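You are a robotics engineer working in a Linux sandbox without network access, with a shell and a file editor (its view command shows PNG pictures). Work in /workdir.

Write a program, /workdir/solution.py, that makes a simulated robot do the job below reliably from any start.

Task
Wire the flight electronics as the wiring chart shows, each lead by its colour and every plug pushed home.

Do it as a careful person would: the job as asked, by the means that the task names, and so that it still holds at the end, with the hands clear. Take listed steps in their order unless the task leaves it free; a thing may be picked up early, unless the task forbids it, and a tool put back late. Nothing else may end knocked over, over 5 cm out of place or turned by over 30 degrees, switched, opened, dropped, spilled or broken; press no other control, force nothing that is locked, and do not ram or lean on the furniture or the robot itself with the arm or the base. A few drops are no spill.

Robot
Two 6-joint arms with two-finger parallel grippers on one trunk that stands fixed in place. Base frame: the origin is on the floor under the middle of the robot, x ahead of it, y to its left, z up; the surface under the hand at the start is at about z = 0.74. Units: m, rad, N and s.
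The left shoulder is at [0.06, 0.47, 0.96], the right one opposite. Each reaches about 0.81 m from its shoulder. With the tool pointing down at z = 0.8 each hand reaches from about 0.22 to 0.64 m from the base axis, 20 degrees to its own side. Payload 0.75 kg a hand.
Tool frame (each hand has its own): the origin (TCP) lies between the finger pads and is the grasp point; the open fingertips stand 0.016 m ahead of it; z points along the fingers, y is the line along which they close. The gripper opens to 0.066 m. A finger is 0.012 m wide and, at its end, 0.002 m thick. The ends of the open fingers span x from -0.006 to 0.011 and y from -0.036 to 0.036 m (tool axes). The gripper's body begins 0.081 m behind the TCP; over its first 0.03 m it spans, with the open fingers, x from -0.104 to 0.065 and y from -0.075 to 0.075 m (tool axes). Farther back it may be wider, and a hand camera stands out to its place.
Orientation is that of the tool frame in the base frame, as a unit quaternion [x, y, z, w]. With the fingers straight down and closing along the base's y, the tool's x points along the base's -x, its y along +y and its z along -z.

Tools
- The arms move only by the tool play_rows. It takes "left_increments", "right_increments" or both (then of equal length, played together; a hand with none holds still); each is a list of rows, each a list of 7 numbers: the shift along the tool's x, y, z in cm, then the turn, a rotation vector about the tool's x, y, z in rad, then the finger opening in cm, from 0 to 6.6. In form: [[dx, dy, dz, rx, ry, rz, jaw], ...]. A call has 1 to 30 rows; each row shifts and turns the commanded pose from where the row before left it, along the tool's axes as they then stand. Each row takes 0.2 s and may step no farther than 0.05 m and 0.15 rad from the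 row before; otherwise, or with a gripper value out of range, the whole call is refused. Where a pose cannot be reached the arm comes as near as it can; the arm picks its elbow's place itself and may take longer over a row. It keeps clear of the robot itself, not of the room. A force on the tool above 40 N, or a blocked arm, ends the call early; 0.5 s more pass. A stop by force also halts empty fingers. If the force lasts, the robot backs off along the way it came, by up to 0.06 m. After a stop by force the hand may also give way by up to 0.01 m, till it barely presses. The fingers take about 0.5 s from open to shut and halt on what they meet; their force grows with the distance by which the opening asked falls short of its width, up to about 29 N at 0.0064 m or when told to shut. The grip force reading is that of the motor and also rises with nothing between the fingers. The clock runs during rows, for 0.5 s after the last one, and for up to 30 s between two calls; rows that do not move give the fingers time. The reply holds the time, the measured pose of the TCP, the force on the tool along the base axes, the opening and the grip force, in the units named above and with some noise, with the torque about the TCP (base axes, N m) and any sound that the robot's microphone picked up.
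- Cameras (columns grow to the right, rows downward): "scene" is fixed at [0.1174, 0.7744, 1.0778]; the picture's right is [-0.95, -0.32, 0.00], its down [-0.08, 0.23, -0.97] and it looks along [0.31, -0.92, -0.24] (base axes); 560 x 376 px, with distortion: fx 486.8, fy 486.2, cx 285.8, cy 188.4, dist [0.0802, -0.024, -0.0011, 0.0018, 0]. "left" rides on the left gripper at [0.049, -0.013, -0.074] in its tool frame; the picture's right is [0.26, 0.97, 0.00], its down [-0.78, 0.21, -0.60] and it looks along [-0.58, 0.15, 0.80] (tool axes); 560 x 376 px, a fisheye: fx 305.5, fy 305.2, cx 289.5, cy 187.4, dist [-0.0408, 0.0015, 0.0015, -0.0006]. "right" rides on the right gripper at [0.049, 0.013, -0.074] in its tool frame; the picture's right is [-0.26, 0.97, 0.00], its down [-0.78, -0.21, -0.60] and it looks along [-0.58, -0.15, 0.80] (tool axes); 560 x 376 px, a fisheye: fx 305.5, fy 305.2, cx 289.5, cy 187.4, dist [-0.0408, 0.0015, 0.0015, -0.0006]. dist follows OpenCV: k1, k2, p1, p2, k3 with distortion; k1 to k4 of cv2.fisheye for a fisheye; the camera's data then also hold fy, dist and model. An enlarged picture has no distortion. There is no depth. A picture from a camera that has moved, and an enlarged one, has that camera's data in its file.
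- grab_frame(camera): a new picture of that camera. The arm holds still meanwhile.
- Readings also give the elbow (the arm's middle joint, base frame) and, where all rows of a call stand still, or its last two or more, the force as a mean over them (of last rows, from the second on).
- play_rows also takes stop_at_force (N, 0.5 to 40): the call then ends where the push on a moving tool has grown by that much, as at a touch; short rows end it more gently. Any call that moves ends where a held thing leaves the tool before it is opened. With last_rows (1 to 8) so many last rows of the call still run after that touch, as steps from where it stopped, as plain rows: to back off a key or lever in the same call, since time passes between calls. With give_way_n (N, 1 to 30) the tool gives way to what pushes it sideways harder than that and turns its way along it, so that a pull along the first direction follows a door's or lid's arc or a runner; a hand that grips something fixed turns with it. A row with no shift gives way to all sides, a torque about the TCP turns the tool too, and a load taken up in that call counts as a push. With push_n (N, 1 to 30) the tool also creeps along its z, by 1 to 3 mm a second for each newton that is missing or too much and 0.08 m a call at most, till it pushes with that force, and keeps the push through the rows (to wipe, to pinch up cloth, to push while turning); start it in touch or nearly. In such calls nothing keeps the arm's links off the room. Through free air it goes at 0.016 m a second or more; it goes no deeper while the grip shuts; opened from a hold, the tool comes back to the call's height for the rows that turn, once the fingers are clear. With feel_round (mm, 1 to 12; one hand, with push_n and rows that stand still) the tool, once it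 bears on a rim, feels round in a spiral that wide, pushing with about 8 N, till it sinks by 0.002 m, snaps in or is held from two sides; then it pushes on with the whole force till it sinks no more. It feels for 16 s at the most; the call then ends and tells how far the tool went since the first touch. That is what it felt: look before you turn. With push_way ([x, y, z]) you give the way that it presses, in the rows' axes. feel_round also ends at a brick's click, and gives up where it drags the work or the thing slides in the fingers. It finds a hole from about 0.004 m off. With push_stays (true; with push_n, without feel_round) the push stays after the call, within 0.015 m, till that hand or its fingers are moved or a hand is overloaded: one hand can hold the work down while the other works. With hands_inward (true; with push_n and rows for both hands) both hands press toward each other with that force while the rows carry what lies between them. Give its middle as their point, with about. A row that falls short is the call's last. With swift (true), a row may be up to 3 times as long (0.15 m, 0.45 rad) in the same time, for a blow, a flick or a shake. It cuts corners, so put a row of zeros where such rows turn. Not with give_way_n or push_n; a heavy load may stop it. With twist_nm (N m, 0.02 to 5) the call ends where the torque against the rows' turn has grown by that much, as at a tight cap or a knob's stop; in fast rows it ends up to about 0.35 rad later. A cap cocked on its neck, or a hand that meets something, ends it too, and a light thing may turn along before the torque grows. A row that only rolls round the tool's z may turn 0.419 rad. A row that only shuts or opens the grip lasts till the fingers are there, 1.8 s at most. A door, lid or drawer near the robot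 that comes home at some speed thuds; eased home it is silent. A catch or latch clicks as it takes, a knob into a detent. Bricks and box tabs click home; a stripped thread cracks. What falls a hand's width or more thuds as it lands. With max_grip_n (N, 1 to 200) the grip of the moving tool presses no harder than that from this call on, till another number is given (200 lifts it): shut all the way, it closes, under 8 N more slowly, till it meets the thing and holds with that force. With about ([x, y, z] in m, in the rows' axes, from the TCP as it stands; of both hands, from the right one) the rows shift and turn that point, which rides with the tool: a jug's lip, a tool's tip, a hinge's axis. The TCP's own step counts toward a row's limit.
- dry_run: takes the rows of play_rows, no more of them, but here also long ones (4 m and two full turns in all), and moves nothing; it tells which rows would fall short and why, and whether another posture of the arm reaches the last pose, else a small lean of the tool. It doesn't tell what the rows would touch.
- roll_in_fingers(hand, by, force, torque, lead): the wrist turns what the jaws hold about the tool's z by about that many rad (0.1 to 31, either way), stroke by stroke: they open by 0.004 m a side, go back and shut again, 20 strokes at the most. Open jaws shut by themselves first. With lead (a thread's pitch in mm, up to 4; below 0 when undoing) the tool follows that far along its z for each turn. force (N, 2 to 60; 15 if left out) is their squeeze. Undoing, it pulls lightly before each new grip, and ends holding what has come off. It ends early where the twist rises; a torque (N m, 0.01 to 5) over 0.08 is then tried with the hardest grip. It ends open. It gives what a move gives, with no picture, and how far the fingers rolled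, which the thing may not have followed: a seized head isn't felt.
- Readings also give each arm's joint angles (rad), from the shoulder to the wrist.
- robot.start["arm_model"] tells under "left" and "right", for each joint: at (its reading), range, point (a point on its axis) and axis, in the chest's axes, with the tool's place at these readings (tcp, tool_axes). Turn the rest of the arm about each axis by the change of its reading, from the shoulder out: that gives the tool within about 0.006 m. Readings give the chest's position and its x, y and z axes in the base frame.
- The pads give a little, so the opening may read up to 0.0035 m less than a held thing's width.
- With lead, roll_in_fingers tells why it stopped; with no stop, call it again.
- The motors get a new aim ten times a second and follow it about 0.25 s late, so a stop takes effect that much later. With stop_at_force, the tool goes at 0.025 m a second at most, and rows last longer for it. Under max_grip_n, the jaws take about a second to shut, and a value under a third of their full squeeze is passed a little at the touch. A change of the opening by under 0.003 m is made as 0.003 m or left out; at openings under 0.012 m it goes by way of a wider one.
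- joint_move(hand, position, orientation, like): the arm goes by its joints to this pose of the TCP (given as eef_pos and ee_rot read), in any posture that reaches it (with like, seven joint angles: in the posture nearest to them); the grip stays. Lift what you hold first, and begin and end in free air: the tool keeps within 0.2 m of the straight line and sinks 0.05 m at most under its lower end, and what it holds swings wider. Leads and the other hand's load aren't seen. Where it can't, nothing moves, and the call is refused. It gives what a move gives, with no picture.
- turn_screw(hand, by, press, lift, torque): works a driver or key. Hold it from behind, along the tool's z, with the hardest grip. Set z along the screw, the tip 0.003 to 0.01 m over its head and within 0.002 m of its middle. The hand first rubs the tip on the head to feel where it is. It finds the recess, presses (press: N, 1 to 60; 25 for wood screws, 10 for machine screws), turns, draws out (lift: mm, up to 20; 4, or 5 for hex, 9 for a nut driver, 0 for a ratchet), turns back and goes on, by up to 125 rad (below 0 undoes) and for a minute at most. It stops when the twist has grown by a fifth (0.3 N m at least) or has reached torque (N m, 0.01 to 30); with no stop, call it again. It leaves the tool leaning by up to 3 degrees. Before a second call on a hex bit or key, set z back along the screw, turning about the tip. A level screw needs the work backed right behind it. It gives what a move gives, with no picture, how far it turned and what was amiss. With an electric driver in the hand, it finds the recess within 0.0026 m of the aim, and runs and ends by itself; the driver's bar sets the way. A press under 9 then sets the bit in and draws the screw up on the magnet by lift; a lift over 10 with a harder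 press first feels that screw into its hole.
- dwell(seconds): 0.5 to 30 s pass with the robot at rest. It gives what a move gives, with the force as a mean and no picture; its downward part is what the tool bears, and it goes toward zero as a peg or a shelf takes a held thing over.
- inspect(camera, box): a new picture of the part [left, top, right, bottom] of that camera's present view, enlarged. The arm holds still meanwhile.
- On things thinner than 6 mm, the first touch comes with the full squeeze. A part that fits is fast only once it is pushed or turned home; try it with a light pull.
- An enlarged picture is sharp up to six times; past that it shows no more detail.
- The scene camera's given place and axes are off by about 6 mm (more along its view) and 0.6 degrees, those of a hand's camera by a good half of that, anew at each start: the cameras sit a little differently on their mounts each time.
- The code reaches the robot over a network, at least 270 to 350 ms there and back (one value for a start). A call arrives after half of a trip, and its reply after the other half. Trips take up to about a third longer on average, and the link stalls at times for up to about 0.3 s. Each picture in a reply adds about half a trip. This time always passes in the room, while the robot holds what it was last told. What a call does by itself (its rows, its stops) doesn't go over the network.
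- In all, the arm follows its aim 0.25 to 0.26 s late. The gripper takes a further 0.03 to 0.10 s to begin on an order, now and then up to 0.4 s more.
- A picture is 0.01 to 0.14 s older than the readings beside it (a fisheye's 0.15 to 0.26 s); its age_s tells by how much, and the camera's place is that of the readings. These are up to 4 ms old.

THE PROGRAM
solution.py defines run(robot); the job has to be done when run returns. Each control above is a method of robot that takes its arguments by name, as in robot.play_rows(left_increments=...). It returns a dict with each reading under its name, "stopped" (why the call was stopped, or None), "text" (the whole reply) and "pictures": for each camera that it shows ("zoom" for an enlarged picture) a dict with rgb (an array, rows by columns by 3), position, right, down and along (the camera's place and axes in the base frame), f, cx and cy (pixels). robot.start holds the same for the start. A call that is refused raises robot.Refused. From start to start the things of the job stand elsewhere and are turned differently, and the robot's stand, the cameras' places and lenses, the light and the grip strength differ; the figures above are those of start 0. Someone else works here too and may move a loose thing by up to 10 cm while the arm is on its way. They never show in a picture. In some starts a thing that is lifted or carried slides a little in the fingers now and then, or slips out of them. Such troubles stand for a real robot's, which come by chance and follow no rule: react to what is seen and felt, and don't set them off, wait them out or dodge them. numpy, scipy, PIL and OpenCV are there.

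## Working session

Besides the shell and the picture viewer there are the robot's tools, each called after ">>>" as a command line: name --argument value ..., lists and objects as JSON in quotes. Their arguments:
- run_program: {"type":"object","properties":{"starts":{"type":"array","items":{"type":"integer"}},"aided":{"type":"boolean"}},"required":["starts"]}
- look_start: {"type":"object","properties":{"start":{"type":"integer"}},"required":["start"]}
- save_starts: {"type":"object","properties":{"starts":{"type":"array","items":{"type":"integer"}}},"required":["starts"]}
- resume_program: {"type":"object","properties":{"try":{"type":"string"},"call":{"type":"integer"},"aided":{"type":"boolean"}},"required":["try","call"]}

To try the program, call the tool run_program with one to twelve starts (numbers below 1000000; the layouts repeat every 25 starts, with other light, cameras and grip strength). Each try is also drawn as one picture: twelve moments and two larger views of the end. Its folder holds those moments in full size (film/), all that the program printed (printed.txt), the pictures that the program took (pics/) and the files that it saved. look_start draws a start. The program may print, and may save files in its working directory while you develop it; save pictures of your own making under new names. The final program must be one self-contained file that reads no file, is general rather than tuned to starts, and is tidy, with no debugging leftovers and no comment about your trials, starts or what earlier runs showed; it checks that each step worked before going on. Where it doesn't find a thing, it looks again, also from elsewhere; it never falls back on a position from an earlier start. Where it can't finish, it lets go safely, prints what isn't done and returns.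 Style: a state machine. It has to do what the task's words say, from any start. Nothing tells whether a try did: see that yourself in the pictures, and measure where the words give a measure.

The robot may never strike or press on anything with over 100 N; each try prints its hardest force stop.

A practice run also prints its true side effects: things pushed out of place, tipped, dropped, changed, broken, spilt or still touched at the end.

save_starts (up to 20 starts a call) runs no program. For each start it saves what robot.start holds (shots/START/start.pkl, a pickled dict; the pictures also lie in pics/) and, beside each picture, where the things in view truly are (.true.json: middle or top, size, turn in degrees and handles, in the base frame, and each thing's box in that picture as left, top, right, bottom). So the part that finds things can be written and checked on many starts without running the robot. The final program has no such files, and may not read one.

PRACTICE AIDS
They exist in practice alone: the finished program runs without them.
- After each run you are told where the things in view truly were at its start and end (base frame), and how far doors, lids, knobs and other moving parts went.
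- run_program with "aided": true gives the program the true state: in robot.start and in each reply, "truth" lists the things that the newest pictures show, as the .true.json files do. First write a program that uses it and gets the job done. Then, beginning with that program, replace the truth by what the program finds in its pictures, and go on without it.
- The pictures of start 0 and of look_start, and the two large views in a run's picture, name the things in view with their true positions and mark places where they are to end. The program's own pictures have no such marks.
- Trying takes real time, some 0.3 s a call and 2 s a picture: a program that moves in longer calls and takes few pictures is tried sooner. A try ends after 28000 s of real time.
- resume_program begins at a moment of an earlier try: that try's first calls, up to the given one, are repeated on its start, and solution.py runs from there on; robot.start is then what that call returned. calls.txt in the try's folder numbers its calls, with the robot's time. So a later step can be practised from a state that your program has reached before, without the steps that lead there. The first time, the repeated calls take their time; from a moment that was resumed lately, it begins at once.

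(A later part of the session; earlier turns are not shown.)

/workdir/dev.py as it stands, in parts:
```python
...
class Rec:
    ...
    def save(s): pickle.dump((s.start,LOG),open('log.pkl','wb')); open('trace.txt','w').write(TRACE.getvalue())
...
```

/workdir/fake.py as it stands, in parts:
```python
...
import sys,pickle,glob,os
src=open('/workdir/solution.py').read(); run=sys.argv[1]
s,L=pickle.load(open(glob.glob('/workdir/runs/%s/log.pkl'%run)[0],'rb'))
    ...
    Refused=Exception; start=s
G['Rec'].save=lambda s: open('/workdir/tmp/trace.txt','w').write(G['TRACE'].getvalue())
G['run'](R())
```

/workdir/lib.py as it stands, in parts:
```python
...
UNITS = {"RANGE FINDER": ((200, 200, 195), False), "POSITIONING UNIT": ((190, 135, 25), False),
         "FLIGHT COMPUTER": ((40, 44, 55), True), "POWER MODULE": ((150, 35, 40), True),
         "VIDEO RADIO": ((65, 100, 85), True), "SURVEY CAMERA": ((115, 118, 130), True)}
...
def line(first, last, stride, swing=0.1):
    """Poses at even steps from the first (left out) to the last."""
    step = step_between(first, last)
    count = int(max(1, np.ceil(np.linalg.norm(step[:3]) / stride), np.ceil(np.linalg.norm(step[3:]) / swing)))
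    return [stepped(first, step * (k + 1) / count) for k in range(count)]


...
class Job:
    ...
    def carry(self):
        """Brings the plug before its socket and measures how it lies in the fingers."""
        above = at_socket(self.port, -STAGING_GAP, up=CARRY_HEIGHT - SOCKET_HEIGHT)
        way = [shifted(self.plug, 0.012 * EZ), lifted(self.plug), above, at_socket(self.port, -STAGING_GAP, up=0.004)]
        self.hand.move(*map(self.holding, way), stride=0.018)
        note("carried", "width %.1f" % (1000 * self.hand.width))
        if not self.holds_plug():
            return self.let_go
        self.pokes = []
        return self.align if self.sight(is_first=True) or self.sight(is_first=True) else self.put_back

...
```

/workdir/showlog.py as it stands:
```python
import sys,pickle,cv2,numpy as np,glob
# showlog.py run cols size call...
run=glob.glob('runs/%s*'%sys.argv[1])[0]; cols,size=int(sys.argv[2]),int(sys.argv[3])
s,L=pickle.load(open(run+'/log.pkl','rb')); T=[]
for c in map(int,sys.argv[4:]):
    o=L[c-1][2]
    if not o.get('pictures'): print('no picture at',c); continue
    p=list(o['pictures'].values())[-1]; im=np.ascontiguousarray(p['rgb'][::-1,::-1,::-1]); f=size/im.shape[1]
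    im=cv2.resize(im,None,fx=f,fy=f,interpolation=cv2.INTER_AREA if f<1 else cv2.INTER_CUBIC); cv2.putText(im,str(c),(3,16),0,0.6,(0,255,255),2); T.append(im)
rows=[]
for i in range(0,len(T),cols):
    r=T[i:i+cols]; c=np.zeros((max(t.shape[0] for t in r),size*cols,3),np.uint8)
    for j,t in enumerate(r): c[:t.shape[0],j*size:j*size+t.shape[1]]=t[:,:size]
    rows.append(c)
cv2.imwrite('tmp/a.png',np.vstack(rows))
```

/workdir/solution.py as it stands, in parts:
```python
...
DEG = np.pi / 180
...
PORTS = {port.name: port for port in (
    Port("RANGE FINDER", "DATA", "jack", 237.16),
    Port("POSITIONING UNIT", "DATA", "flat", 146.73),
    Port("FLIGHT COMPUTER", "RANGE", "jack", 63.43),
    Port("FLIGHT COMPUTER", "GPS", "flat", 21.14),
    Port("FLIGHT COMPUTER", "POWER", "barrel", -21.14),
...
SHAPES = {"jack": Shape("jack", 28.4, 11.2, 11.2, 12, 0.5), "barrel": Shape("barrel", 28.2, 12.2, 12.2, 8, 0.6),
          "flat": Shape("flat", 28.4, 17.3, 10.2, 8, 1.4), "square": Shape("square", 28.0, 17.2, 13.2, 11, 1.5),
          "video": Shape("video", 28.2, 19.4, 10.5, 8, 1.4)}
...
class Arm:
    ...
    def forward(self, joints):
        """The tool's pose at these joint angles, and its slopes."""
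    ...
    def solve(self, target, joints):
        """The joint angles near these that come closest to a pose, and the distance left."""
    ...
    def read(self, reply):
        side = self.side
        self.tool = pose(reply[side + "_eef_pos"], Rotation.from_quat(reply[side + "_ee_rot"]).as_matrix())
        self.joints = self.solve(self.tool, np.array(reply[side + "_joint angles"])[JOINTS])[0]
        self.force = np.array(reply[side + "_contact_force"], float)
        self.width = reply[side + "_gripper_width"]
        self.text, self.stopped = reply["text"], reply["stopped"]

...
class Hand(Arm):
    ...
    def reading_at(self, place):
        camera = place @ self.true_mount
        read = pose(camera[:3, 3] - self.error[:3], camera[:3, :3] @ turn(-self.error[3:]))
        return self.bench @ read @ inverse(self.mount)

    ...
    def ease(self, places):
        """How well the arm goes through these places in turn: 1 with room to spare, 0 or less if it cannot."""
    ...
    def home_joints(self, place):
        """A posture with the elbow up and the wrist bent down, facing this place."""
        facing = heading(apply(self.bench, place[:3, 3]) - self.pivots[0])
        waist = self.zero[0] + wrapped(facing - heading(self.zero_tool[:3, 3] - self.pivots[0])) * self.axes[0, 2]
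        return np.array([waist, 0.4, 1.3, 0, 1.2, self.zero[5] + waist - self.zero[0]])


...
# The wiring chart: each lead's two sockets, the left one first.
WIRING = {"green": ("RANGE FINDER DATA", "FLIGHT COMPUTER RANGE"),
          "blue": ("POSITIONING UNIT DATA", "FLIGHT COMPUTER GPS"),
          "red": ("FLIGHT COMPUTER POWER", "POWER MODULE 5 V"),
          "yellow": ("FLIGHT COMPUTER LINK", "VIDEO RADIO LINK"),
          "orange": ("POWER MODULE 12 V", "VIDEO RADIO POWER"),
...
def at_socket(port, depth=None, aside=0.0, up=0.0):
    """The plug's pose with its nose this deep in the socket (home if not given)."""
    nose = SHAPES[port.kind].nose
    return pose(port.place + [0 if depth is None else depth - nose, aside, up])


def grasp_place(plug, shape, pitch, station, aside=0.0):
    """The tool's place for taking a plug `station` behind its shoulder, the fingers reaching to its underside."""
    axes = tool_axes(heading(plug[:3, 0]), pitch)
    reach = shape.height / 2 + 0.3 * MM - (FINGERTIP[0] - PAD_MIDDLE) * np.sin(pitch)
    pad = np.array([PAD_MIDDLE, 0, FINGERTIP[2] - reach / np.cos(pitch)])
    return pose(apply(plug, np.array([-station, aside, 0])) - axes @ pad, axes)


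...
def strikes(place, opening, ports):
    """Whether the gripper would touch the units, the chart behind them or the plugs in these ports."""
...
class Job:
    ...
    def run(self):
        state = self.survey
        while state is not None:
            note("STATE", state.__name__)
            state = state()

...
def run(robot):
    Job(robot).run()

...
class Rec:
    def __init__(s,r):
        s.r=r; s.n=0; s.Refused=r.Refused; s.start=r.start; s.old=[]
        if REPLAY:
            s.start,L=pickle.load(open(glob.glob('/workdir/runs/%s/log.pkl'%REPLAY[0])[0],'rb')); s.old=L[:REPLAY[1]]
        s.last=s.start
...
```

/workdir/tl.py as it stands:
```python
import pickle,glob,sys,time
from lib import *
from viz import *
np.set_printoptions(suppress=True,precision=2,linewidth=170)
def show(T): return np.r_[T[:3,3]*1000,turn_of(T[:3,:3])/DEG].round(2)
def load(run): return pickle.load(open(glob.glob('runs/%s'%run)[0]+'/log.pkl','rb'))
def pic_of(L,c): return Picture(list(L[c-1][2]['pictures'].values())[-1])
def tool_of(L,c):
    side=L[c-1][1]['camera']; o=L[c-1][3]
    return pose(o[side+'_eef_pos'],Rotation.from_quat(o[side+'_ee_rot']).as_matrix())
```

>>> run_program --starts '[1,2,3,4]'

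```text
start 1: the program ran to its end; ended at 1028 s after 600 calls; force stops 2, the hardest at 40 N; side effects: rig white lead b is still touched; picture: runs/018_start1/film.png
truly, at the start (base frame, m): green lead middle [0.329, 0.026, 0.743]; green plug middle [0.454, 0.081, 0.745], turned -76.0 degrees; green plug middle [0.441, 0.023, 0.746], turned -69.0 degrees; blue lead middle [0.386, 0.228, 0.742]; blue plug middle [0.508, 0.244, 0.745], turned -96.0 degrees; blue plug middle [0.503, 0.188, 0.745], turned -96.0 degrees; red lead middle [0.381, -0.145, 0.743]; red plug middle [0.503, -0.153, 0.746], turned -108.0 degrees; red plug middle [0.486, -0.206, 0.746], turned -108.0 degrees; yellow lead middle [0.392, -0.042, 0.743]; yellow plug middle [0.512, -0.013, 0.746], turned -86.0 degrees; yellow plug middle [0.517, -0.067, 0.746], turned -91.0 degrees; orange lead middle [0.346, -0.382, 0.742]; orange plug middle [0.467, -0.36, 0.746], turned -93.0 degrees; orange plug middle [0.465, -0.416, 0.746], turned -93.0 degrees; white lead middle [0.283, -0.205, 0.742]
truly, at the end (base frame, m): green lead middle [0.434, 0.12, 0.755]; green plug middle [0.548, 0.22, 0.772], turned -90.0 degrees; green plug middle [0.548, 0.048, 0.772], turned -90.0 degrees; blue lead middle [0.331, 0.19, 0.743]; blue plug middle [0.449, 0.134, 0.745], turned -98.0 degrees; blue plug middle [0.375, 0.088, 0.745], turned -124.0 degrees; red lead middle [0.412, -0.133, 0.749]; red plug middle [0.503, -0.153, 0.746], turned -108.0 degrees; red plug middle [0.546, -0.153, 0.773], turned -90.0 degrees; yellow lead middle [0.412, 0.029, 0.746]; yellow plug middle [0.513, -0.006, 0.746], turned -129.0 degrees; yellow plug middle [0.517, -0.063, 0.746], turned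 -122.0 degrees; orange lead middle [0.346, -0.382, 0.742]; orange plug middle [0.467, -0.36, 0.746], turned -93.0 degrees; orange plug middle [0.465, -0.416, 0.746], turned -93.0 degrees; white lead middle [0.385, -0.33, 0.751]
tions)
           ~~~~~~~^^^^^^^^^^^^^^^^^^^^^^^^^^^^^^^^^^^^^^^^^^
  File "solution.py", line 759, in go
    return self.follow(path, **options)
           ~~~~~~~~~~~^^^^^^^^^^^^^^^^^
  File "solution.py", line 746, in follow
    self.play(aims[first:first + 30], **options)
    ~~~~~~~~~^^^^^^^^^^^^^^^^^^^^^^^^^^^^^^^^^^^
  File "solution.py", line 727, in play
    self.read(self.robot.play_rows(**{self.side + "_increments": rows}, **options))
              ~~~~~~~~~~~~~~~~~~~~^^^^^^^^^^^^^^^^^^^^^^^^^^^^^^^^^^^^^^^^^^^^^^^^
  File "solution.py", line 1482, in f
    if s.n>=LIMIT: raise RuntimeError('call limit')
                   ^^^^^^^^^^^^^^^^^^^^^^^^^^^^^^^^
RuntimeError: call limit

start 2: the program ran to its end; ended at 1024 s after 600 calls; force stops 5, the hardest at 40 N; side effects: rig white lead b is still touched; picture: runs/018_start2/film.png
truly, at the start (base frame, m): green lead middle [0.362, 0.06, 0.742]; green plug middle [0.482, 0.097, 0.745], turned -86.0 degrees; green plug middle [0.486, 0.042, 0.745], turned -86.0 degrees; blue lead middle [0.393, 0.25, 0.742]; blue plug middle [0.517, 0.252, 0.745], turned -102.0 degrees; blue plug middle [0.505, 0.198, 0.745], turned -102.0 degrees; red lead middle [0.362, -0.121, 0.743]; red plug middle [0.48, -0.153, 0.746], turned -113.0 degrees; red plug middle [0.457, -0.202, 0.746], turned -115.0 degrees; yellow lead middle [0.342, -0.091, 0.743]; yellow plug middle [0.464, -0.057, 0.746], turned -87.0 degrees; yellow plug middle [0.465, -0.11, 0.747],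 turned -89.0 degrees; orange lead middle [0.296, -0.37, 0.742]; orange plug middle [0.419, -0.38, 0.746], turned -108.0 degrees; orange plug middle [0.402, -0.433, 0.746], turned -108.0 degrees; white lead middle [0.31, -0.293, 0.742]
truly, at the end (base frame, m): green lead middle [0.336, 0.147, 0.743]; green plug middle [0.451, 0.222, 0.746], turned -84.0 degrees; green plug middle [0.455, 0.049, 0.746], turned -114.0 degrees; blue lead middle [0.352, 0.205, 0.743]; blue plug middle [0.454, 0.131, 0.745], turned -119.0 degrees; blue plug middle [0.41, 0.108, 0.745], turned -119.0 degrees; red lead middle [0.427, -0.097, 0.757]; red plug middle [0.546, -0.036, 0.772], turned -89.0 degrees; red plug middle [0.546, -0.153, 0.771], turned -89.0 degrees; yellow lead middle [0.35, -0.067, 0.744]; yellow plug middle [0.464, -0.057, 0.746], turned -89.0 degrees; yellow plug middle [0.464, -0.091, 0.747], turned -131.0 degrees; orange lead middle [0.296, -0.37, 0.742]; orange plug middle [0.419, -0.38, 0.746], turned -108.0 degrees; orange plug middle [0.402, -0.433, 0.746], turned -108.0 degrees; white lead middle [0.386, -0.41, 0.749]
tions)
           ~~~~~~~^^^^^^^^^^^^^^^^^^^^^^^^^^^^^^^^^^^^^^^^^^
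  File "solution.py", line 759, in go
    return self.follow(path, **options)
           ~~~~~~~~~~~^^^^^^^^^^^^^^^^^
  File "solution.py", line 746, in follow
    self.play(aims[first:first + 30], **options)
    ~~~~~~~~~^^^^^^^^^^^^^^^^^^^^^^^^^^^^^^^^^^^
  File "solution.py", line 727, in play
    self.read(self.robot.play_rows(**{self.side + "_increments": rows}, **options))
              ~~~~~~~~~~~~~~~~~~~~^^^^^^^^^^^^^^^^^^^^^^^^^^^^^^^^^^^^^^^^^^^^^^^^
  File "solution.py", line 1482, in f
    if s.n>=LIMIT: raise RuntimeError('call limit')
                   ^^^^^^^^^^^^^^^^^^^^^^^^^^^^^^^^
RuntimeError: call limit

start 3: the program ran to its end; ended at 1062 s after 600 calls; force stops 3, the hardest at 40 N; side effects: rig white lead b is still touched; picture: runs/018_start3/film.png
truly, at the start (base frame, m): green lead middle [0.352, 0.119, 0.743]; green plug middle [0.478, 0.116, 0.746], turned -101.0 degrees; green plug middle [0.465, 0.061, 0.745], turned -105.0 degrees; blue lead middle [0.399, 0.149, 0.742]; blue plug middle [0.49, 0.232, 0.745], turned -62.0 degrees; blue plug middle [0.518, 0.184, 0.745], turned -61.0 degrees; red lead middle [0.311, -0.122, 0.742]; red plug middle [0.434, -0.129, 0.746], turned -106.0 degrees; red plug middle [0.419, -0.182, 0.746], turned -106.0 degrees; yellow lead middle [0.358, -0.019, 0.742]; yellow plug middle [0.48, 0.008, 0.746], turned -90.0 degrees; yellow plug middle [0.48, -0.048, 0.746], turned -91.0 degrees; orange lead middle [0.363, -0.467, 0.742]; orange plug middle [0.451, -0.38, 0.746], turned -58.0 degrees; orange plug middle [0.481, -0.428, 0.746], turned -58.0 degrees; white lead middle [0.339, -0.235, 0.742]
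truly, at the end (base frame, m): green lead middle [0.393, 0.181, 0.748]; green plug middle [0.548, 0.22, 0.772], turned -90.0 degrees; green plug middle [0.433, 0.041, 0.746], turned -140.0 degrees; blue lead middle [0.333, 0.096, 0.742]; blue plug middle [0.449, 0.132, 0.745], turned -91.0 degrees; blue plug middle [0.414, 0.114, 0.745], turned -93.0 degrees; red lead middle [0.383, -0.159, 0.742]; red plug middle [0.45, -0.157, 0.746], turned -118.0 degrees; red plug middle [0.536, -0.156, 0.746], turned -79.0 degrees; yellow lead middle [0.355, -0.021, 0.742]; yellow plug middle [0.48, 0.008, 0.746], turned -91.0 degrees; yellow plug middle [0.474, -0.048, 0.746], turned -86.0 degrees; orange lead middle [0.364, -0.467, 0.742]; orange plug middle [0.451, -0.38, 0.746], turned -58.0 degrees; orange plug middle [0.479, -0.424, 0.746], turned -54.0 degrees; white lead middle [0.396, -0.385, 0.75]
1461, in run
    Job(robot).run()
    ~~~~~~~~~~~~~~^^
  File "solution.py", line 1102, in run
    state = state()
  File "solution.py", line 1404, in probe
    self.sight()
    ~~~~~~~~~~^^
  File "solution.py", line 1179, in sight
    picture = hand.photograph([label, apply(self.held, np.array([self.shape.back, 0, -0.003]))])
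  File "solution.py", line 874, in photograph
    picture = Picture(self.robot.inspect(camera=self.side, box=box)["pictures"]["zoom"])
                      ~~~~~~~~~~~~~~~~~~^^^^^^^^^^^^^^^^^^^^^^^^^^^
  File "solution.py", line 1482, in f
    if s.n>=LIMIT: raise RuntimeError('call limit')
                   ^^^^^^^^^^^^^^^^^^^^^^^^^^^^^^^^
RuntimeError: call limit

start 4: the program ran to its end; ended at 1070 s after 600 calls; force stops 2, the hardest at 40 N; side effects: none; picture: runs/018_start4/film.png
truly, at the start (base frame, m): green lead middle [0.342, 0.098, 0.742]; green plug middle [0.467, 0.105, 0.745], turned -99.0 degrees; green plug middle [0.458, 0.05, 0.745], turned -99.0 degrees; blue lead middle [0.357, 0.235, 0.742]; blue plug middle [0.48, 0.234, 0.745], turned -104.0 degrees; blue plug middle [0.467, 0.18, 0.745], turned -104.0 degrees; red lead middle [0.349, -0.158, 0.742]; red plug middle [0.471, -0.174, 0.746], turned -110.0 degrees; red plug middle [0.452, -0.226, 0.746], turned -110.0 degrees; yellow lead middle [0.373, -0.057, 0.742]; yellow plug middle [0.485, 0.0, 0.746], turned -76.0 degrees; yellow plug middle [0.499, -0.054, 0.746], turned -76.0 degrees; orange lead middle [0.349, -0.443, 0.742]; orange plug middle [0.472, -0.435, 0.746], turned -99.0 degrees; orange plug middle [0.463, -0.49, 0.746], turned -99.0 degrees; white lead middle [0.37, -0.322, 0.742]
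truly, at the end (base frame, m): green lead middle [0.432, 0.126, 0.756]; green plug middle [0.548, 0.22, 0.772], turned -90.0 degrees; green plug middle [0.548, 0.048, 0.772], turned -90.0 degrees; blue lead middle [0.335, 0.182, 0.743]; blue plug middle [0.449, 0.131, 0.745], turned -96.0 degrees; blue plug middle [0.375, 0.068, 0.745], turned -141.0 degrees; red lead middle [0.427, -0.091, 0.756]; red plug middle [0.546, -0.036, 0.772], turned -90.0 degrees; red plug middle [0.546, -0.153, 0.772], turned -90.0 degrees; yellow lead middle [0.373, -0.057, 0.742]; orange lead middle [0.349, -0.442, 0.742]; orange plug middle [0.473, -0.432, 0.746], turned -102.0 degrees; orange plug middle [0.463, -0.49, 0.746], turned -99.0 degrees; white lead middle [0.352, -0.365, 0.743]; white plug middle [0.483, -0.271, 0.745], turned -65.0 degrees; white plug middle [0.446, -0.448, 0.745], turned -93.0 degrees
tions)
           ~~~~~~~^^^^^^^^^^^^^^^^^^^^^^^^^^^^^^^^^^^^^^^^^^
  File "solution.py", line 759, in go
    return self.follow(path, **options)
           ~~~~~~~~~~~^^^^^^^^^^^^^^^^^
  File "solution.py", line 746, in follow
    self.play(aims[first:first + 30], **options)
    ~~~~~~~~~^^^^^^^^^^^^^^^^^^^^^^^^^^^^^^^^^^^
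  File "solution.py", line 727, in play
    self.read(self.robot.play_rows(**{self.side + "_increments": rows}, **options))
              ~~~~~~~~~~~~~~~~~~~~^^^^^^^^^^^^^^^^^^^^^^^^^^^^^^^^^^^^^^^^^^^^^^^^
  File "solution.py", line 1482, in f
    if s.n>=LIMIT: raise RuntimeError('call limit')
                   ^^^^^^^^^^^^^^^^^^^^^^^^^^^^^^^^
RuntimeError: call limit
```

```bash
cd /workdir && cat > sm.py <<'E'
# sm.py RUN  : compact summary of a trace
import sys,re,glob
for d in sorted(glob.glob('runs/%s*'%sys.argv[1])):
    print('#####',d); out=''
    for l in open(d+'/trace.txt'):
        w=l.split()
        if len(w)<2: continue
        n,k=w[0],w[1]; v=re.findall(r'\[([^\]]*)\]',l)
        def tri(i,m=3): return ','.join(v[i].split()[:m])
        if k=='=====': out+='\n%s %s:'%(n,' '.join(w[2:]).replace('FLIGHT COMPUTER','FC'))
        elif k=='grasp': out+=' |G%s %s%s/%s%s'%(n,w[2][0],w[4],w[6],'R' if 'relay' in l else '')
        elif k=='gripped': out+=' w'+w[-1]
        elif k=='STATE' and w[2] in('let_go','put_back','finish','reseat'): out+=' '+w[2]
        elif k=='poke': out+=' p'
        elif k=='missed': out+='-'
        elif k=='push': out+=' P'+w[2]
        elif k=='TEXT': out+=' <'+' '.join(w[3:])[:28]+'>'
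        elif k=='gap': out+=' gap('+tri(0,2)+')'
    print(out)
E
python3 sm.py 018
```

```text
##### runs/018_start1

16 green FC RANGE: |G19 l25/18 w9.5 p P9 P13 P17 <stopped in row 2 (left hand)> P21 gap(-1.0,8.6)
46 green RANGE FINDER DATA: |G48 l15/18 <stopped in row 1 (left hand)> w12.5 let_go |G57 l15/18 w9.7 p P9 P13 <heard: snap> P17 gap(-0.4,9.8)
81 blue FC GPS: |G83 l15/18R w16.0 let_go |G93 l15/18R w16.0 let_go |G103 l15/18R w16.0 let_go
111 blue POSITIONING UNIT DATA: |G113 l20/18 w16.0 p- p- p- p- p- p- p- p- put_back let_go |G181 l20/18 w16.0 p- p- p- p- p- p- p- p- put_back let_go |G251 l20/18 <stopped in row 1 (left hand)> w16.0 p- p- p- p- p- p- p- p- put_back let_go
319 red FC POWER: |G322 r30/18 |G326 r30/18 |G330 r30/18
332 red POWER MODULE 5 V: |G334 r15/18 w10.5 put_back let_go |G356 r15/18 w10.7 p P9 P13 <heard: snap> P17 gap(-1.4,3.7)
382 red POWER MODULE 5 V: |G384 r15/15
386 white SURVEY CAMERA VIDEO: |G390 r15/18 w18.0 p- p- p- p- p- p- p- p- put_back let_go |G478 r15/18 w18.0 p- p- p- p- p- p- p- p- put_back let_go |G562 r15/18 w18.0 p- p- p-
##### runs/018_start2

16 green FC RANGE: |G19 l20/18 w9.7 put_back let_go |G32 l20/18 <stopped in row 1 (left hand)> w12.7 let_go |G41 l20/18 <stopped in row 1 (left hand)> w12.5 let_go
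48 green RANGE FINDER DATA: |G50 l15/18 w9.7 put_back let_go |G63 l15/18 <stopped in row 1 (left hand)> w15.8 let_go |G72 l15/18 w9.5 put_back let_go
83 blue FC GPS: |G85 l15/18R w15.8 let_go |G95 l15/18R w16.0 let_go |G105 l15/18R <stopped in row 1 (left hand)> w20.0 let_go
112 blue POSITIONING UNIT DATA: |G114 l15/18 w16.0 p- p- p- p- p- p- p- p- put_back let_go |G182 l20/18 w16.0 p- p- p- p- p- p- p- p- put_back let_go |G250 l20/18 w16.0 p- p- p- p- p- p- p- p- put_back let_go
316 red FC POWER: |G319 r25/18 w10.5 p P9 <heard: snap> P13 gap(-0.5,8.3)
342 red POWER MODULE 5 V: |G344 r15/18 w10.7 p- p- p- p- p- p- p- p- put_back let_go |G444 r15/18 <stopped in row 1 (right hand> w13.2 let_go |G453 r15/18 w10.7 p- p- p- p- p- p- p P9 <heard: snap> P13 gap(-0.1,3.7)
540 white SURVEY CAMERA VIDEO:
542 white SURVEY CAMERA VIDEO: |G548 r15/18 w18.0 p- p- p- p- p-
##### runs/018_start3

16 green FC RANGE: |G19 l25/18 w9.6 put_back let_go |G32 l25/18 w9.6 put_back let_go |G45 l25/18 w9.6 put_back let_go
56 green RANGE FINDER DATA: |G58 l15/18 w9.6 p P9 P13 <heard: snap> P17 gap(-0.5,9.7)
82 blue FC GPS: |G84 l15/18R w15.8 let_go |G94 l15/18R w15.8 let_go |G104 l15/18R w15.8 let_go
112 blue POSITIONING UNIT DATA: |G114 l15/12R w15.8 let_go |G124 l15/18 w15.8 p- p- p- p- p- p- p- p- put_back let_go |G192 l15/18 w16.1 p- p- p- p- p- p- p- p- put_back let_go
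258 red FC POWER: |G261 r30/18 w10.8 p- p- p- p- p- p- p- p- put_back let_go |G339 r15/18R w10.6 let_go |G350 r15/50R w1.7 let_go
358 red POWER MODULE 5 V: |G360 r15/18 <stopped in row 1 (right hand> w10.6 p- p P9 P13 <heard: snap> P17 gap(-0.4,3.4)
395 red POWER MODULE 5 V: |G397 r15/18 w10.8 p- <stopped in row 7 (right hand> <heard: pop> <stopped in row 9 (right hand> p- p- put_back let_go |G448 r15/21 w10.6 put_back let_go
464 white SURVEY CAMERA VIDEO: |G466 r15/18 w18.0 p- p- p- p- p- p- p- p- put_back let_go |G550 r5/18R w18.0 let_go |G559 r15/18 w18.0 p- p- p- p
##### runs/018_start4

16 green FC RANGE: |G19 l25/18 w9.7 p P9 P13 P17 <stopped in row 2 (left hand)> P21 gap(-0.5,8.6)
44 green RANGE FINDER DATA: |G46 l15/18 w9.7 p P9 P13 <heard: snap> P17 gap(-0.4,9.6)
70 blue FC GPS: |G72 l15/18R w15.9 let_go |G82 l15/18R w15.9 let_go |G92 l15/21R w16.1 let_go
100 blue POSITIONING UNIT DATA: |G102 l20/18 <stopped in row 1 (left hand)> w15.9 p- p- p- p- p- p- p- p- put_back let_go |G172 l20/18 w15.9 p- p- p- p- p- p- p- p- put_back let_go |G240 l20/18 w16.1 p- p- p- p- p- p- p- p- put_back let_go
308 red FC POWER: |G311 r30/18 <stopped in row 1 (right hand> w21.3 let_go |G320 r30/18 w10.7 p P9 <heard: snap> P13 gap(-0.0,8.0)
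343 red POWER MODULE 5 V: |G345 r15/18 w10.7 p- p- p- p- p- p- p P9 <heard: snap> P13 gap(-0.3,3.4)
446 red POWER MODULE 5 V:
481 red POWER MODULE 5 V:
517 white SURVEY CAMERA VIDEO: |G520 r15/18 w17.9 p- p- p- p- p- p- p- p- put_back let_go
```

```bash
cd /workdir && awk '$1>=111 && $1<=150' runs/018_start1/trace.txt | grep -v STATE | cut -c1-150; python3 showlog.py 018_start1 4 330 113 115 120 122 126 129 133 140
```

```text
111 ===== blue POSITIONING UNIT DATA
113 fix l 26.1 [-1.9 4.4 0.1 1.5 -1.1 -2.8] 1.03 0.76
113 found [-36.2 260.7 2.2 -0.1 0.3 -5.5] 0.93
113 rooms [30.0 30.0 30.0 30.0 30.0 30.0 28.5 30.0 30.0 30.0 30.0 30.0 30.0 30.0 30.0 30.0 30.0 30.0]
113 grasp left pitch 20 station 18 opening 31.3 aside 0.0 spare 16.9 
115 fix l 17.6 [-2.5 4.3 -0.4 1.5 -1.0 -2.7] 0.10 0.12
115 hover [-37.4 255.6 7.7 -0.4 1.5 -6.3] 0.94
116 descended [-0.0 -1.3 2.3 -0.1 0.3 -0.1]
118 gripped [1.2 -3.7 2.7 -0.5 -0.2 -0.3] width 16.0
119 carried width 16.0
120 fix l 20.3 [-7.8 3.9 -5.0 1.5 -0.2 -2.6] 0.81 1.00
120 held [-12.8 0.4 21.2 0.1 -158.2 -0.1] 0.84 tip [-53.0 0.1 -4.3 1.0 0.8 0.5]
122 fix l 12.1 [-6.6 3.6 -4.1 1.4 -0.2 -2.8] 0.76 0.96
122 held [-12.9 0.5 21.2 0.2 -158.4 -0.1] 0.81 tip [-9.8 -1.7 -0.8 0.1 -0.0 -0.2]
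123 near [-3.3 -0.5 0.5 0.1 -0.2 -0.3]
124 poke [-1.2 -1.3 0.4 0.3 0.4 -0.2] [-19.2 13.4 7.8]
125 probe 4 [-1.1 -1.3 0.2 0.3 0.5 -0.2] [-19.5 11.9 6.4]
126 fix l 7.6 [-6.8 3.5 -4.5 1.3 -0.2 -2.8] 0.55 0.94
126 held [-13.0 0.6 21.3 0.2 -158.9 0.0] 0.79 tip [-1.1 -1.0 -0.2 0.4 -0.3 -0.0]
127 missed
129 fix l 7.5 [-6.5 3.6 -4.7 1.3 -0.4 -2.7] 0.76 0.99
129 held [-12.9 0.5 21.2 0.2 -158.8 -0.0] 0.82 tip [-9.0 0.1 -2.2 0.0 0.1 -0.2]
130 near [-4.1 -1.1 0.7 -0.1 0.0 -0.3]
131 poke [-0.7 -1.4 -0.0 0.1 0.4 -0.1] [-15.4 13.2 5.1]
132 probe 4 [-0.6 -1.4 -0.4 0.3 0.8 -0.3] [-19.3 11.6 5.6]
133 fix l 6.8 [-6.6 3.6 -4.7 1.1 -0.3 -2.7] 0.54 0.93
133 held [-13.1 0.6 21.3 0.1 -159.0 0.0] 0.75 tip [-0.7 -0.8 -0.1 0.3 0.3 -0.1]
134 missed
136 fix l 7.0 [-6.5 3.7 -4.8 1.4 -0.4 -2.7] 0.77 0.99
136 held [-13.0 0.5 21.2 0.1 -159.0 0.0] 0.82 tip [-10.1 -0.8 -1.0 -0.0 0.6 0.0]
137 near [-4.5 -0.7 -0.5 -0.1 0.5 -0.0]
138 poke [-0.9 -1.4 -0.7 0.1 1.0 0.1] [-17.8 12.9 7.1]
139 probe 4 [-0.8 -1.3 -0.8 0.3 1.1 -0.1] [-19.6 12.9 7.0]
140 fix l 6.5 [-6.7 3.6 -4.7 1.2 -0.4 -2.7] 0.54 0.92
140 held [-13.1 0.6 21.2 0.1 -159.3 0.0] 0.77 tip [-0.8 -0.8 -0.1 0.3 0.6 0.1]
141 missed
143 fix l 6.8 [-6.5 3.7 -4.5 1.3 -0.4 -2.7] 0.76 0.99
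143 held [-13.1 0.6 21.3 -0.0 -159.3 0.0] 0.80 tip [-10.1 -0.4 -1.2 0.1 0.5 0.1]
144 near [-3.7 -0.2 1.1 0.1 0.4 -0.0]
145 poke [-0.9 -1.1 -0.2 0.3 1.0 0.1] [-16.7 12.8 4.3]
146 probe 4 [-0.7 -1.1 -0.2 0.4 0.9 0.2] [-19.1 11.2 5.6]
147 fix l 6.4 [-6.6 3.7 -4.6 1.2 -0.4 -2.7] 0.54 0.93
147 held [-13.2 0.6 21.4 0.1 -159.4 0.1] 0.78 tip [-0.5 -0.7 -0.2 0.4 0.7 0.2]
148 missed
150 fix l 6.7 [-6.7 3.7 -4.6 1.4 -0.4 -2.7] 0.75 1.00
150 held [-13.2 0.6 21.4 -0.0 -159.4 0.1] 0.78 tip [-8.7 -0.5 -0.9 0.0 0.5 0.2]
```

```bash
cd /workdir && python3 showlog.py 018_start1 3 440 115 122 126 133 147 161; grep -E "poke|probe 4" runs/018_start1/trace.txt | awk '$1>=111 && $1<=320' | grep probe | awk '{print $4,$5,$6}' | tr '\n' ' '
```

```text
[-1.1 -1.3 0.2 [-0.6 -1.4 -0.4 [-0.8 -1.3 -0.8 [-0.7 -1.1 -0.2 [0.4 -0.6 -0.3 [-0.7 -1.4 -0.5 [-1.0 -1.5 -1.0 [0.0 -0.8 -0.1 [-1.4 -1.5 -0.6 [-1.0 -1.3 -0.2 [-0.9 -1.2 -1.1 [-1.0 -0.9 -0.5 [-0.9 -0.9 -0.4 [-0.8 -1.1 -0.6 [1.1 -0.4 -0.5 [0.3 -0.8 -0.3 [-0.9 -1.2 -0.2 [-1.4 -1.3 -0.4 [-1.0 -1.4 -1.0 [-0.6 -1.1 -0.6 [0.8 -0.6 -0.5 [-0.2 -0.7 -0.8 [-0.8 -1.3 -1.3 [-0.7 -0.8 0.4 
```

View /workdir/tmp/a.png

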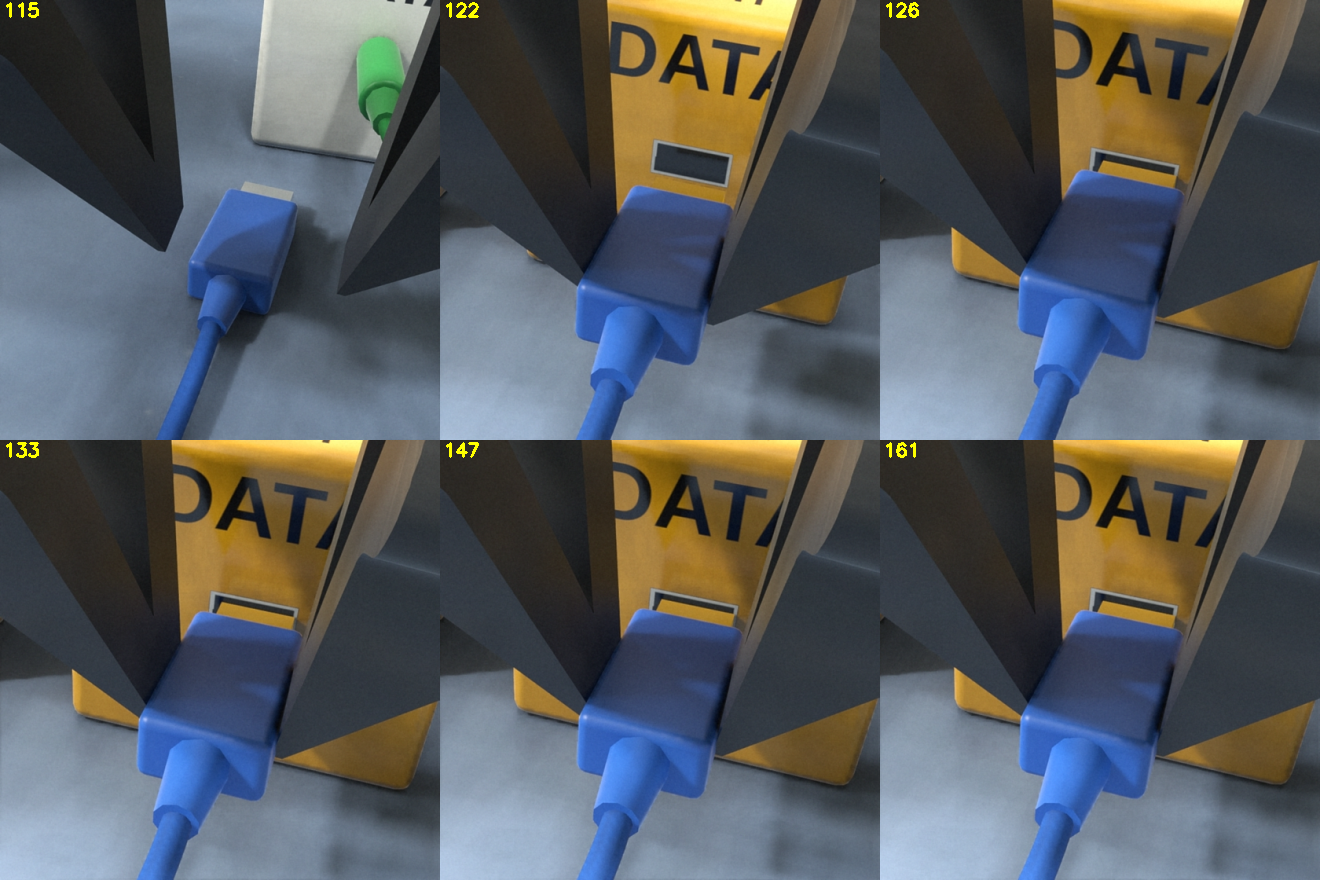

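```bash
cd /workdir && cat > pk.py <<'E'
# poke table
import sys,re,glob,numpy as np,pickle
rows=[]
for d in sorted(glob.glob('runs/%s*'%sys.argv[1])):
    cur=None
    for l in open(d+'/trace.txt'):
        w=l.split()
        if len(w)<2: continue
        n,k=w[0],w[1]; v=[np.array(x.split(),float) for x in re.findall(r'\[([-\d. ]*)\]',l)]
        if k=='=====': col=w[2]; port=' '.join(w[3:])
        elif k=='held':
            last=v[1]
            if cur is not None: cur['seen'].append(v[1])
        elif k=='near': cur=dict(run=d[-2:],n=int(n),col=col,port=port,before=last,near=v[0],probe=[],seen=[],hit=False); rows.append(cur)
        elif k=='poke': cur['poke']=v[0]
        elif k=='probe': cur['probe'].append(v[0])
        elif k=='missed': cur=None
        elif k=='push' and cur: cur['hit']=True; cur=None
pickle.dump(rows,open('tmp/pokes.pkl','wb'))
import cv2
from PIL import Image,ImageDraw
im=Image.new('RGB',(1280,640),'white'); D=ImageDraw.Draw(im)
for j,c in enumerate(('green','blue','red','white')):
    for row in (0,1):
        ox,oy=160+320*j,160+320*row
        for g in range(-2,3): D.line([ox+g*60,oy-150,ox+g*60,oy+150],fill=(200,200,200) if g else (90,90,90)); D.line([ox-150,oy+g*60,ox+150,oy+g*60],fill=(200,200,200) if g else (90,90,90))
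        D.text((ox-150,oy-155),c+(' by sight' if row else ' by reading'),fill='black')
        for r in rows:
            if r['col']==c and r['seen']:
                t=(r['seen'] if row else r['probe'])[0]; dep=t[0]
                D.text((ox-60*t[1]-8,oy-60*t[2]-5),'%.1f'%dep,fill=(0,150,0) if r['hit'] else (200,0,0) if len(r['probe'])==1 else (0,0,220))
im.save('tmp/a.png')
for c in ('green','blue','red','white'):
    R=[r for r in rows if r['col']==c and 'poke' in r]
    if R: print(c,len(R),'before',np.mean([r['before'][:3] for r in R],0).round(1),'near',np.mean([r['near'][:3] for r in R],0).round(1),np.std([r['near'][:3] for r in R],0).round(1),'poke',np.mean([r['poke'][:3] for r in R],0).round(1),np.std([r['poke'][:3] for r in R],0).round(1))
E
python3 pk.py 018
```

```text
green 5 before [-8.6 -0.6 -0.5] near [-4.5 -0.9  0.1] [0.3 0.1 0.6] poke [ 0.5 -0.7 -0.2] [0.7 0.3 0.4]
blue 88 before [-8.4 -0.1 -0.3] near [-4.1 -0.2  0. ] [0.6 0.6 0.8] poke [-1.2 -1.3 -0.3] [0.5 0.4 0.5]
red 38 before [-9.3  0.3 -0.6] near [-5.   1.1 -0.7] [2.9 3.  1.1] poke [-0.7  1.5 -1.1] [2.5 4.1 1.1]
white 44 before [-8.1 -0.5 -0.7] near [-4.1 -0.5  0.1] [0.4 0.9 0.8] poke [ 0.7 -0.4  0.1] [0.6 0.5 0.8]
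```

View /workdir/tmp/a.png

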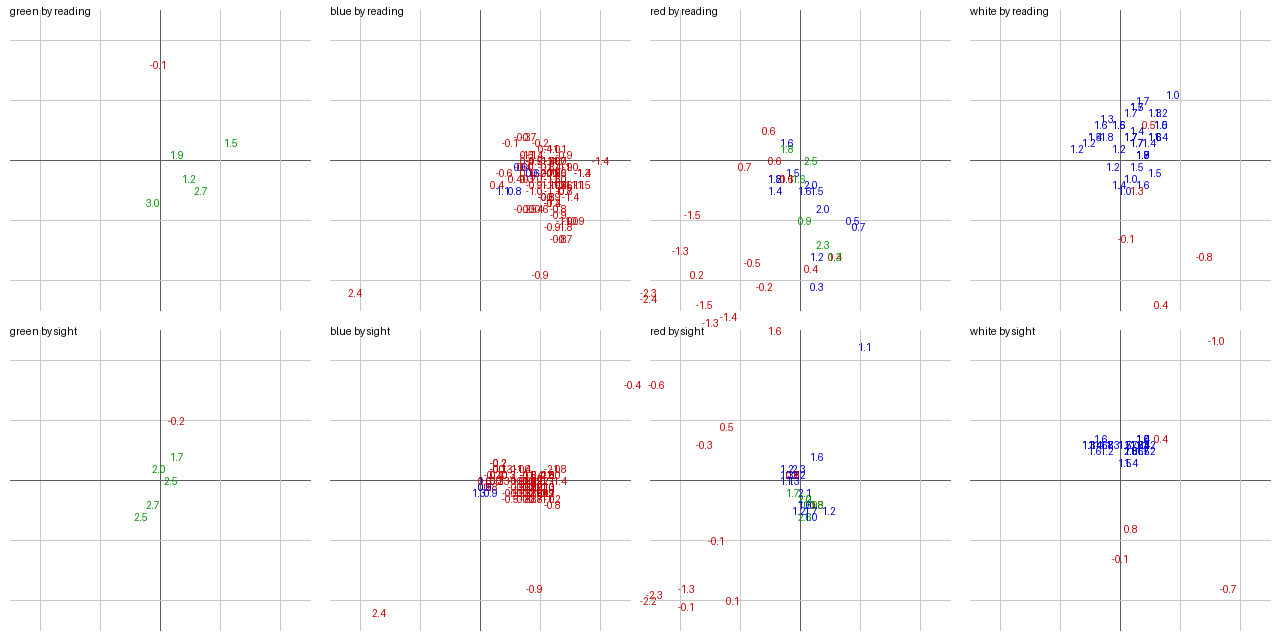

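```bash
cd /workdir && f(){ awk -v a=$2 -v b=$3 '$1>=a && $1<=b' runs/018_start$1/trace.txt | grep -vE "STATE|rooms" | cut -c1-230; echo; }; f 1 33 40; f 1 48 54; f 2 19 27; f 2 32 37; f 4 311 317; python3 jl.py 018_start1 left 49 54
```

```text
33 probe 4 [3.0 0.1 -0.7 -0.0 0.1 -0.3] [-12.7 9.2 2.3]
34 fix l 9.1 [-5.6 2.2 -5.0 2.6 0.4 -2.6] 0.45 0.92
34 held [-13.0 0.4 21.8 -0.1 -153.7 -0.0] 0.80 tip [2.5 0.3 -0.6 0.0 0.2 -0.3]
35 probe 8 [3.5 0.0 -0.4 0.1 0.2 -0.6] [-14.3 9.2 3.4]
36 fix l 8.3 [-5.7 2.3 -5.1 2.5 0.4 -2.6] 0.45 0.93
36 held [-12.9 0.4 21.7 -0.1 -153.7 -0.1] 0.76 tip [3.3 0.4 -0.5 0.1 0.0 -0.6]
37 push 9 [6.7 0.2 -0.6 -0.3 -0.3 -0.7] [-19.1 12.1 1.8]
38 push 13 [8.2 0.1 -0.6 -0.3 0.2 -0.5] [-23.5 11.9 2.6]
39 push 17 [11.2 -0.2 -0.6 -0.3 0.1 -0.6] [-27.1 10.7 0.6]
40   TEXT t=72 stopped in row 2 (left hand): the arm was blocked; the commanded pose is now the measured one heard: snap / stopped in row 2 (left hand): the arm was blocked; the commanded pose is now the measured one
40 push 21 [13.2 0.8 -0.1 -0.3 0.1 -0.1] [-3.4 4.0 1.4]

48 fix l 25.5 [-6.7 -1.3 -1.8 1.6 -0.3 -2.5] 2.59 0.75
48 found [-92.1 99.4 2.9 0.0 -0.1 -0.8] 0.99
48 grasp left pitch 15 station 18 opening 25.2 aside 0.0 spare 19.9 
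50 fix l 17.9 [-6.3 -0.7 -2.0 1.7 -0.2 -2.4] 0.00 0.00
50 hover [-93.1 96.0 7.5 0.2 0.7 -1.3] 0.97
51 descended [0.8 -0.5 2.9 -0.3 -0.4 0.7]
53   TEXT t=93 stopped in row 1 (left hand): the force on the tool passed its limit at 40 N (the readings are from after the stop); the commanded pose is now the measured one stopped in row 1 (left hand): the force on the tool pas
53 gripped [3.1 -0.1 3.0 -0.6 -0.7 1.0] width 12.5

19 fix l 23.3 [-1.4 -0.9 0.5 1.4 -0.9 4.6] 2.91 0.75
19 found [-60.7 58.2 4.0 0.1 -0.0 4.3] 1.00
19 grasp left pitch 20 station 18 opening 25.2 aside 0.0 spare 19.9 
21 fix l 16.8 [-1.2 -0.8 0.5 1.2 -0.8 3.9] 0.09 1.00
21 hover [-60.1 58.4 9.5 0.0 1.1 5.5] 0.95
22 descended [0.8 -2.1 3.1 -0.7 -0.3 -1.0]
24 gripped [3.6 -1.1 3.0 -0.9 -0.7 -1.3] width 9.7
25 carried width 9.7
26 fix l 17.4 [-1.2 -0.7 0.5 1.1 -0.8 3.7] 0.23 1.00
26 held [-14.9 0.5 20.0 1.6 -160.6 -0.1] 0.72 tip [-42.5 3.8 1.6 0.4 -1.6 -0.7]
27 fix l 17.5 [-1.2 -0.7 0.5 1.1 -0.8 3.7] 0.24 1.00
27 held [-15.1 0.5 20.2 1.8 -161.0 0.0] 0.68 tip [-42.3 3.8 1.5 0.5 -2.0 -0.8]

32 fix l 30.3 [-2.7 -1.9 0.1 1.0 -1.0 4.4] 2.96 0.74
32 found [-96.6 64.5 2.9 0.1 -0.1 4.1] 1.00
32 grasp left pitch 20 station 18 opening 25.2 aside 0.0 spare 19.9 
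34 fix l 19.4 [-2.2 -1.5 0.2 0.9 -0.9 3.8] 0.00 0.00
34 hover [-97.2 64.1 9.8 0.1 1.1 5.2] 0.97
35 descended [-0.6 -1.3 2.5 -0.8 -0.3 -0.4]
37   TEXT t=67 stopped in row 1 (left hand): the force on the tool passed its limit at 40 N (the readings are from after the stop); the commanded pose is now the measured one stopped in row 1 (left hand): the force on the tool pas
37 gripped [1.1 -0.3 2.8 -0.5 -0.4 -0.6] width 12.7

311 fix r 25.4 [1.4 1.5 1.9 -0.5 0.8 0.8] 2.22 0.54
311 found [-71.0 -171.7 5.3 0.2 0.8 -21.0] 1.00
311 grasp right pitch 30 station 18 opening 26.2 aside 0.0 spare 19.4 
313 fix r 22.9 [1.0 1.3 1.6 -0.3 0.6 0.6] 0.20 0.25
313 hover [-68.0 -172.3 10.4 -0.1 -2.0 -20.6] 0.96
314 descended [-2.3 0.7 2.2 -0.2 0.3 -0.4]
316   TEXT t=557 stopped in row 1 (right hand): the force on the tool passed its limit at 40 N (the readings are from after the stop); the commanded pose is now the measured one stopped in row 1 (right hand): the force on the tool
316 gripped [-0.8 -0.6 2.5 -0.8 0.4 -0.4] width 21.3

49 rows10 t86.7 dq [ -41  101  127 -217 -355  113] last [0 0 0 0 0 0] off [  2 -15  14  -2  -4  -3] xyz [-1.6  0.4  4.1]
50 pic   off [  2 -15  14  -2  -4  -3] xyz [-1.6  0.4  4.1]
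51 rows 8 t89.9 dq [  0  57 -31  -7 -24  11] last [0 0 0 0 0 0] off [  2 -19  12  -1   2  -6] xyz [-1. -0.  7.]
52 rows 4 t91.6 dq [ 1  1 -2 -2  0  4] last [0 0 0 0 0 0] off [  2 -21   5  -1  10  -6] xyz [ 0.1 -0.9  9.8]
53 rows 2 t92.7 dq [-4 -1  2 -2 -7  2] last [0 0 0 0 0 0] off [ -2 -22   7  -2   3  -3] xyz [ 2.1 -0.1 10. ]
54 rows 2 t94.2 dq [ 3  0 -1 -4 14  4] last [0 0 0 0 0 0] off [ 3  0 -1 -4 14  4] xyz [-1.9  1.1 -0.1]
```

```bash
cd /workdir && cat > mkjob.py <<'E'
# rebuild a Job by replaying a log through lib (no robot):  job=replay(run,n)
import pickle,glob,sys
import numpy as np
def replay(run,n,src=None):
    d=glob.glob('/workdir/runs/%s*'%run)[0]
    s,L=pickle.load(open(d+'/log.pkl','rb'))
    G={'__name__':'sol'}; exec(compile(open(src or d+'/solution.py').read(),'solution.py','exec'),G)
    class Stop(Exception): pass
    class R:
        Refused=KeyError; start=s; i=0
        def __getattr__(r,name):
            def f(**k):
                if r.i>=n: raise Stop()
                assert L[r.i][0]==name,(r.i,name); r.i+=1; return L[r.i-1][2]
            return f
    job=G['Job'](R())
    try: job.run()
    except Stop: pass
    return job,G,L
E
cat > tmp/z.py <<'E'
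import sys; sys.path.insert(0,'/workdir')
from mkjob import *
job,G,L=replay('018_start1',17); globals().update({k:v for k,v in G.items() if k!='__name__'})
for name,side in (('FLIGHT COMPUTER GPS','left'),('FLIGHT COMPUTER GPS','right'),('FLIGHT COMPUTER RANGE','left'),('FLIGHT COMPUTER POWER','right'),('FLIGHT COMPUTER LINK','right')):
  port=PORTS[name]; h=job.hands[side]; sh=SHAPES[port.kind]
  for p in (15,20,25,30,35,40,45):
    pl=grasp_place(at_socket(port),sh,p*DEG,0.018)
    q,m=h.solve(h.reading_at(pl),h.home_joints(pl)); J=h.forward(q)[1]
    print(name[16:],side,p,q.round(2).tolist(),'%.1f'%(m*1e3),'ease %.2f'%h.ease([pl]),strikes(pl,0.025,[]))
E
python3 tmp/z.py | cut -c1-120 | awk '{if($0!~/ease -[0-9][0-9]/)print}'; grep -h "^1[0-9] bench" runs/018*/trace.txt
```

```text
GPS left 35 [0.92, 1.19, 0.66, -0.63, 1.0, 1.16] 0.0 ease -0.44 False
GPS left 40 [0.94, 1.16, 0.77, -0.77, 0.93, 1.3] 0.0 ease -0.27 False
GPS left 45 [0.96, 1.14, 0.84, -0.92, 0.88, 1.45] 0.0 ease -0.20 False
RANGE left 20 [0.81, 1.15, 0.65, -0.33, 1.13, 0.89] 0.0 ease -0.23 False
RANGE left 25 [0.83, 1.09, 0.8, -0.44, 1.0, 0.99] 0.0 ease 0.07 False
RANGE left 30 [0.85, 1.05, 0.91, -0.56, 0.9, 1.11] 0.0 ease 0.27 False
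RANGE left 35 [0.87, 1.02, 1.0, -0.71, 0.83, 1.26] 0.0 ease 0.40 False
RANGE left 40 [0.9, 1.01, 1.07, -0.87, 0.79, 1.42] 0.0 ease 0.46 False
RANGE left 45 [0.91, 1.01, 1.13, -1.04, 0.77, 1.59] 0.0 ease 0.47 False
POWER right 25 [0.84, 1.19, 0.57, -0.42, 1.14, 0.92] 0.0 ease -0.44 False
POWER right 30 [0.86, 1.13, 0.73, -0.54, 1.03, 1.03] 0.0 ease -0.12 False
POWER right 35 [0.88, 1.09, 0.84, -0.67, 0.94, 1.16] 0.0 ease 0.08 False
POWER right 40 [0.9, 1.06, 0.93, -0.81, 0.89, 1.3] 0.0 ease 0.19 False
POWER right 45 [0.92, 1.05, 0.99, -0.96, 0.86, 1.45] 0.0 ease 0.25 False
LINK right 15 [0.75, 1.12, 0.66, -0.26, 1.19, 0.77] 0.0 ease -0.11 False
LINK right 20 [0.77, 1.05, 0.82, -0.35, 1.06, 0.86] 0.0 ease 0.24 False
LINK right 25 [0.79, 1.01, 0.94, -0.46, 0.95, 0.96] 0.0 ease 0.48 False
LINK right 30 [0.81, 0.97, 1.04, -0.59, 0.87, 1.09] 0.0 ease 0.64 False
LINK right 35 [0.83, 0.95, 1.12, -0.74, 0.81, 1.24] 0.0 ease 0.75 False
LINK right 40 [0.85, 0.94, 1.18, -0.9, 0.77, 1.4] 0.0 ease 0.81 False
LINK right 45 [0.88, 0.94, 1.24, -1.07, 0.75, 1.58] 0.0 ease 0.83 False
16 bench [563.4 -14.3 732.2 -0.0 -0.0 -0.9]
16 bench [562.6 -12.8 732.4 -0.0 -0.0 0.6]
16 bench [554.2 -9.7 738.4 -0.0 -0.0 1.1]
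16 bench [563.5 -11.8 735.7 0.0 0.0 0.8]
```

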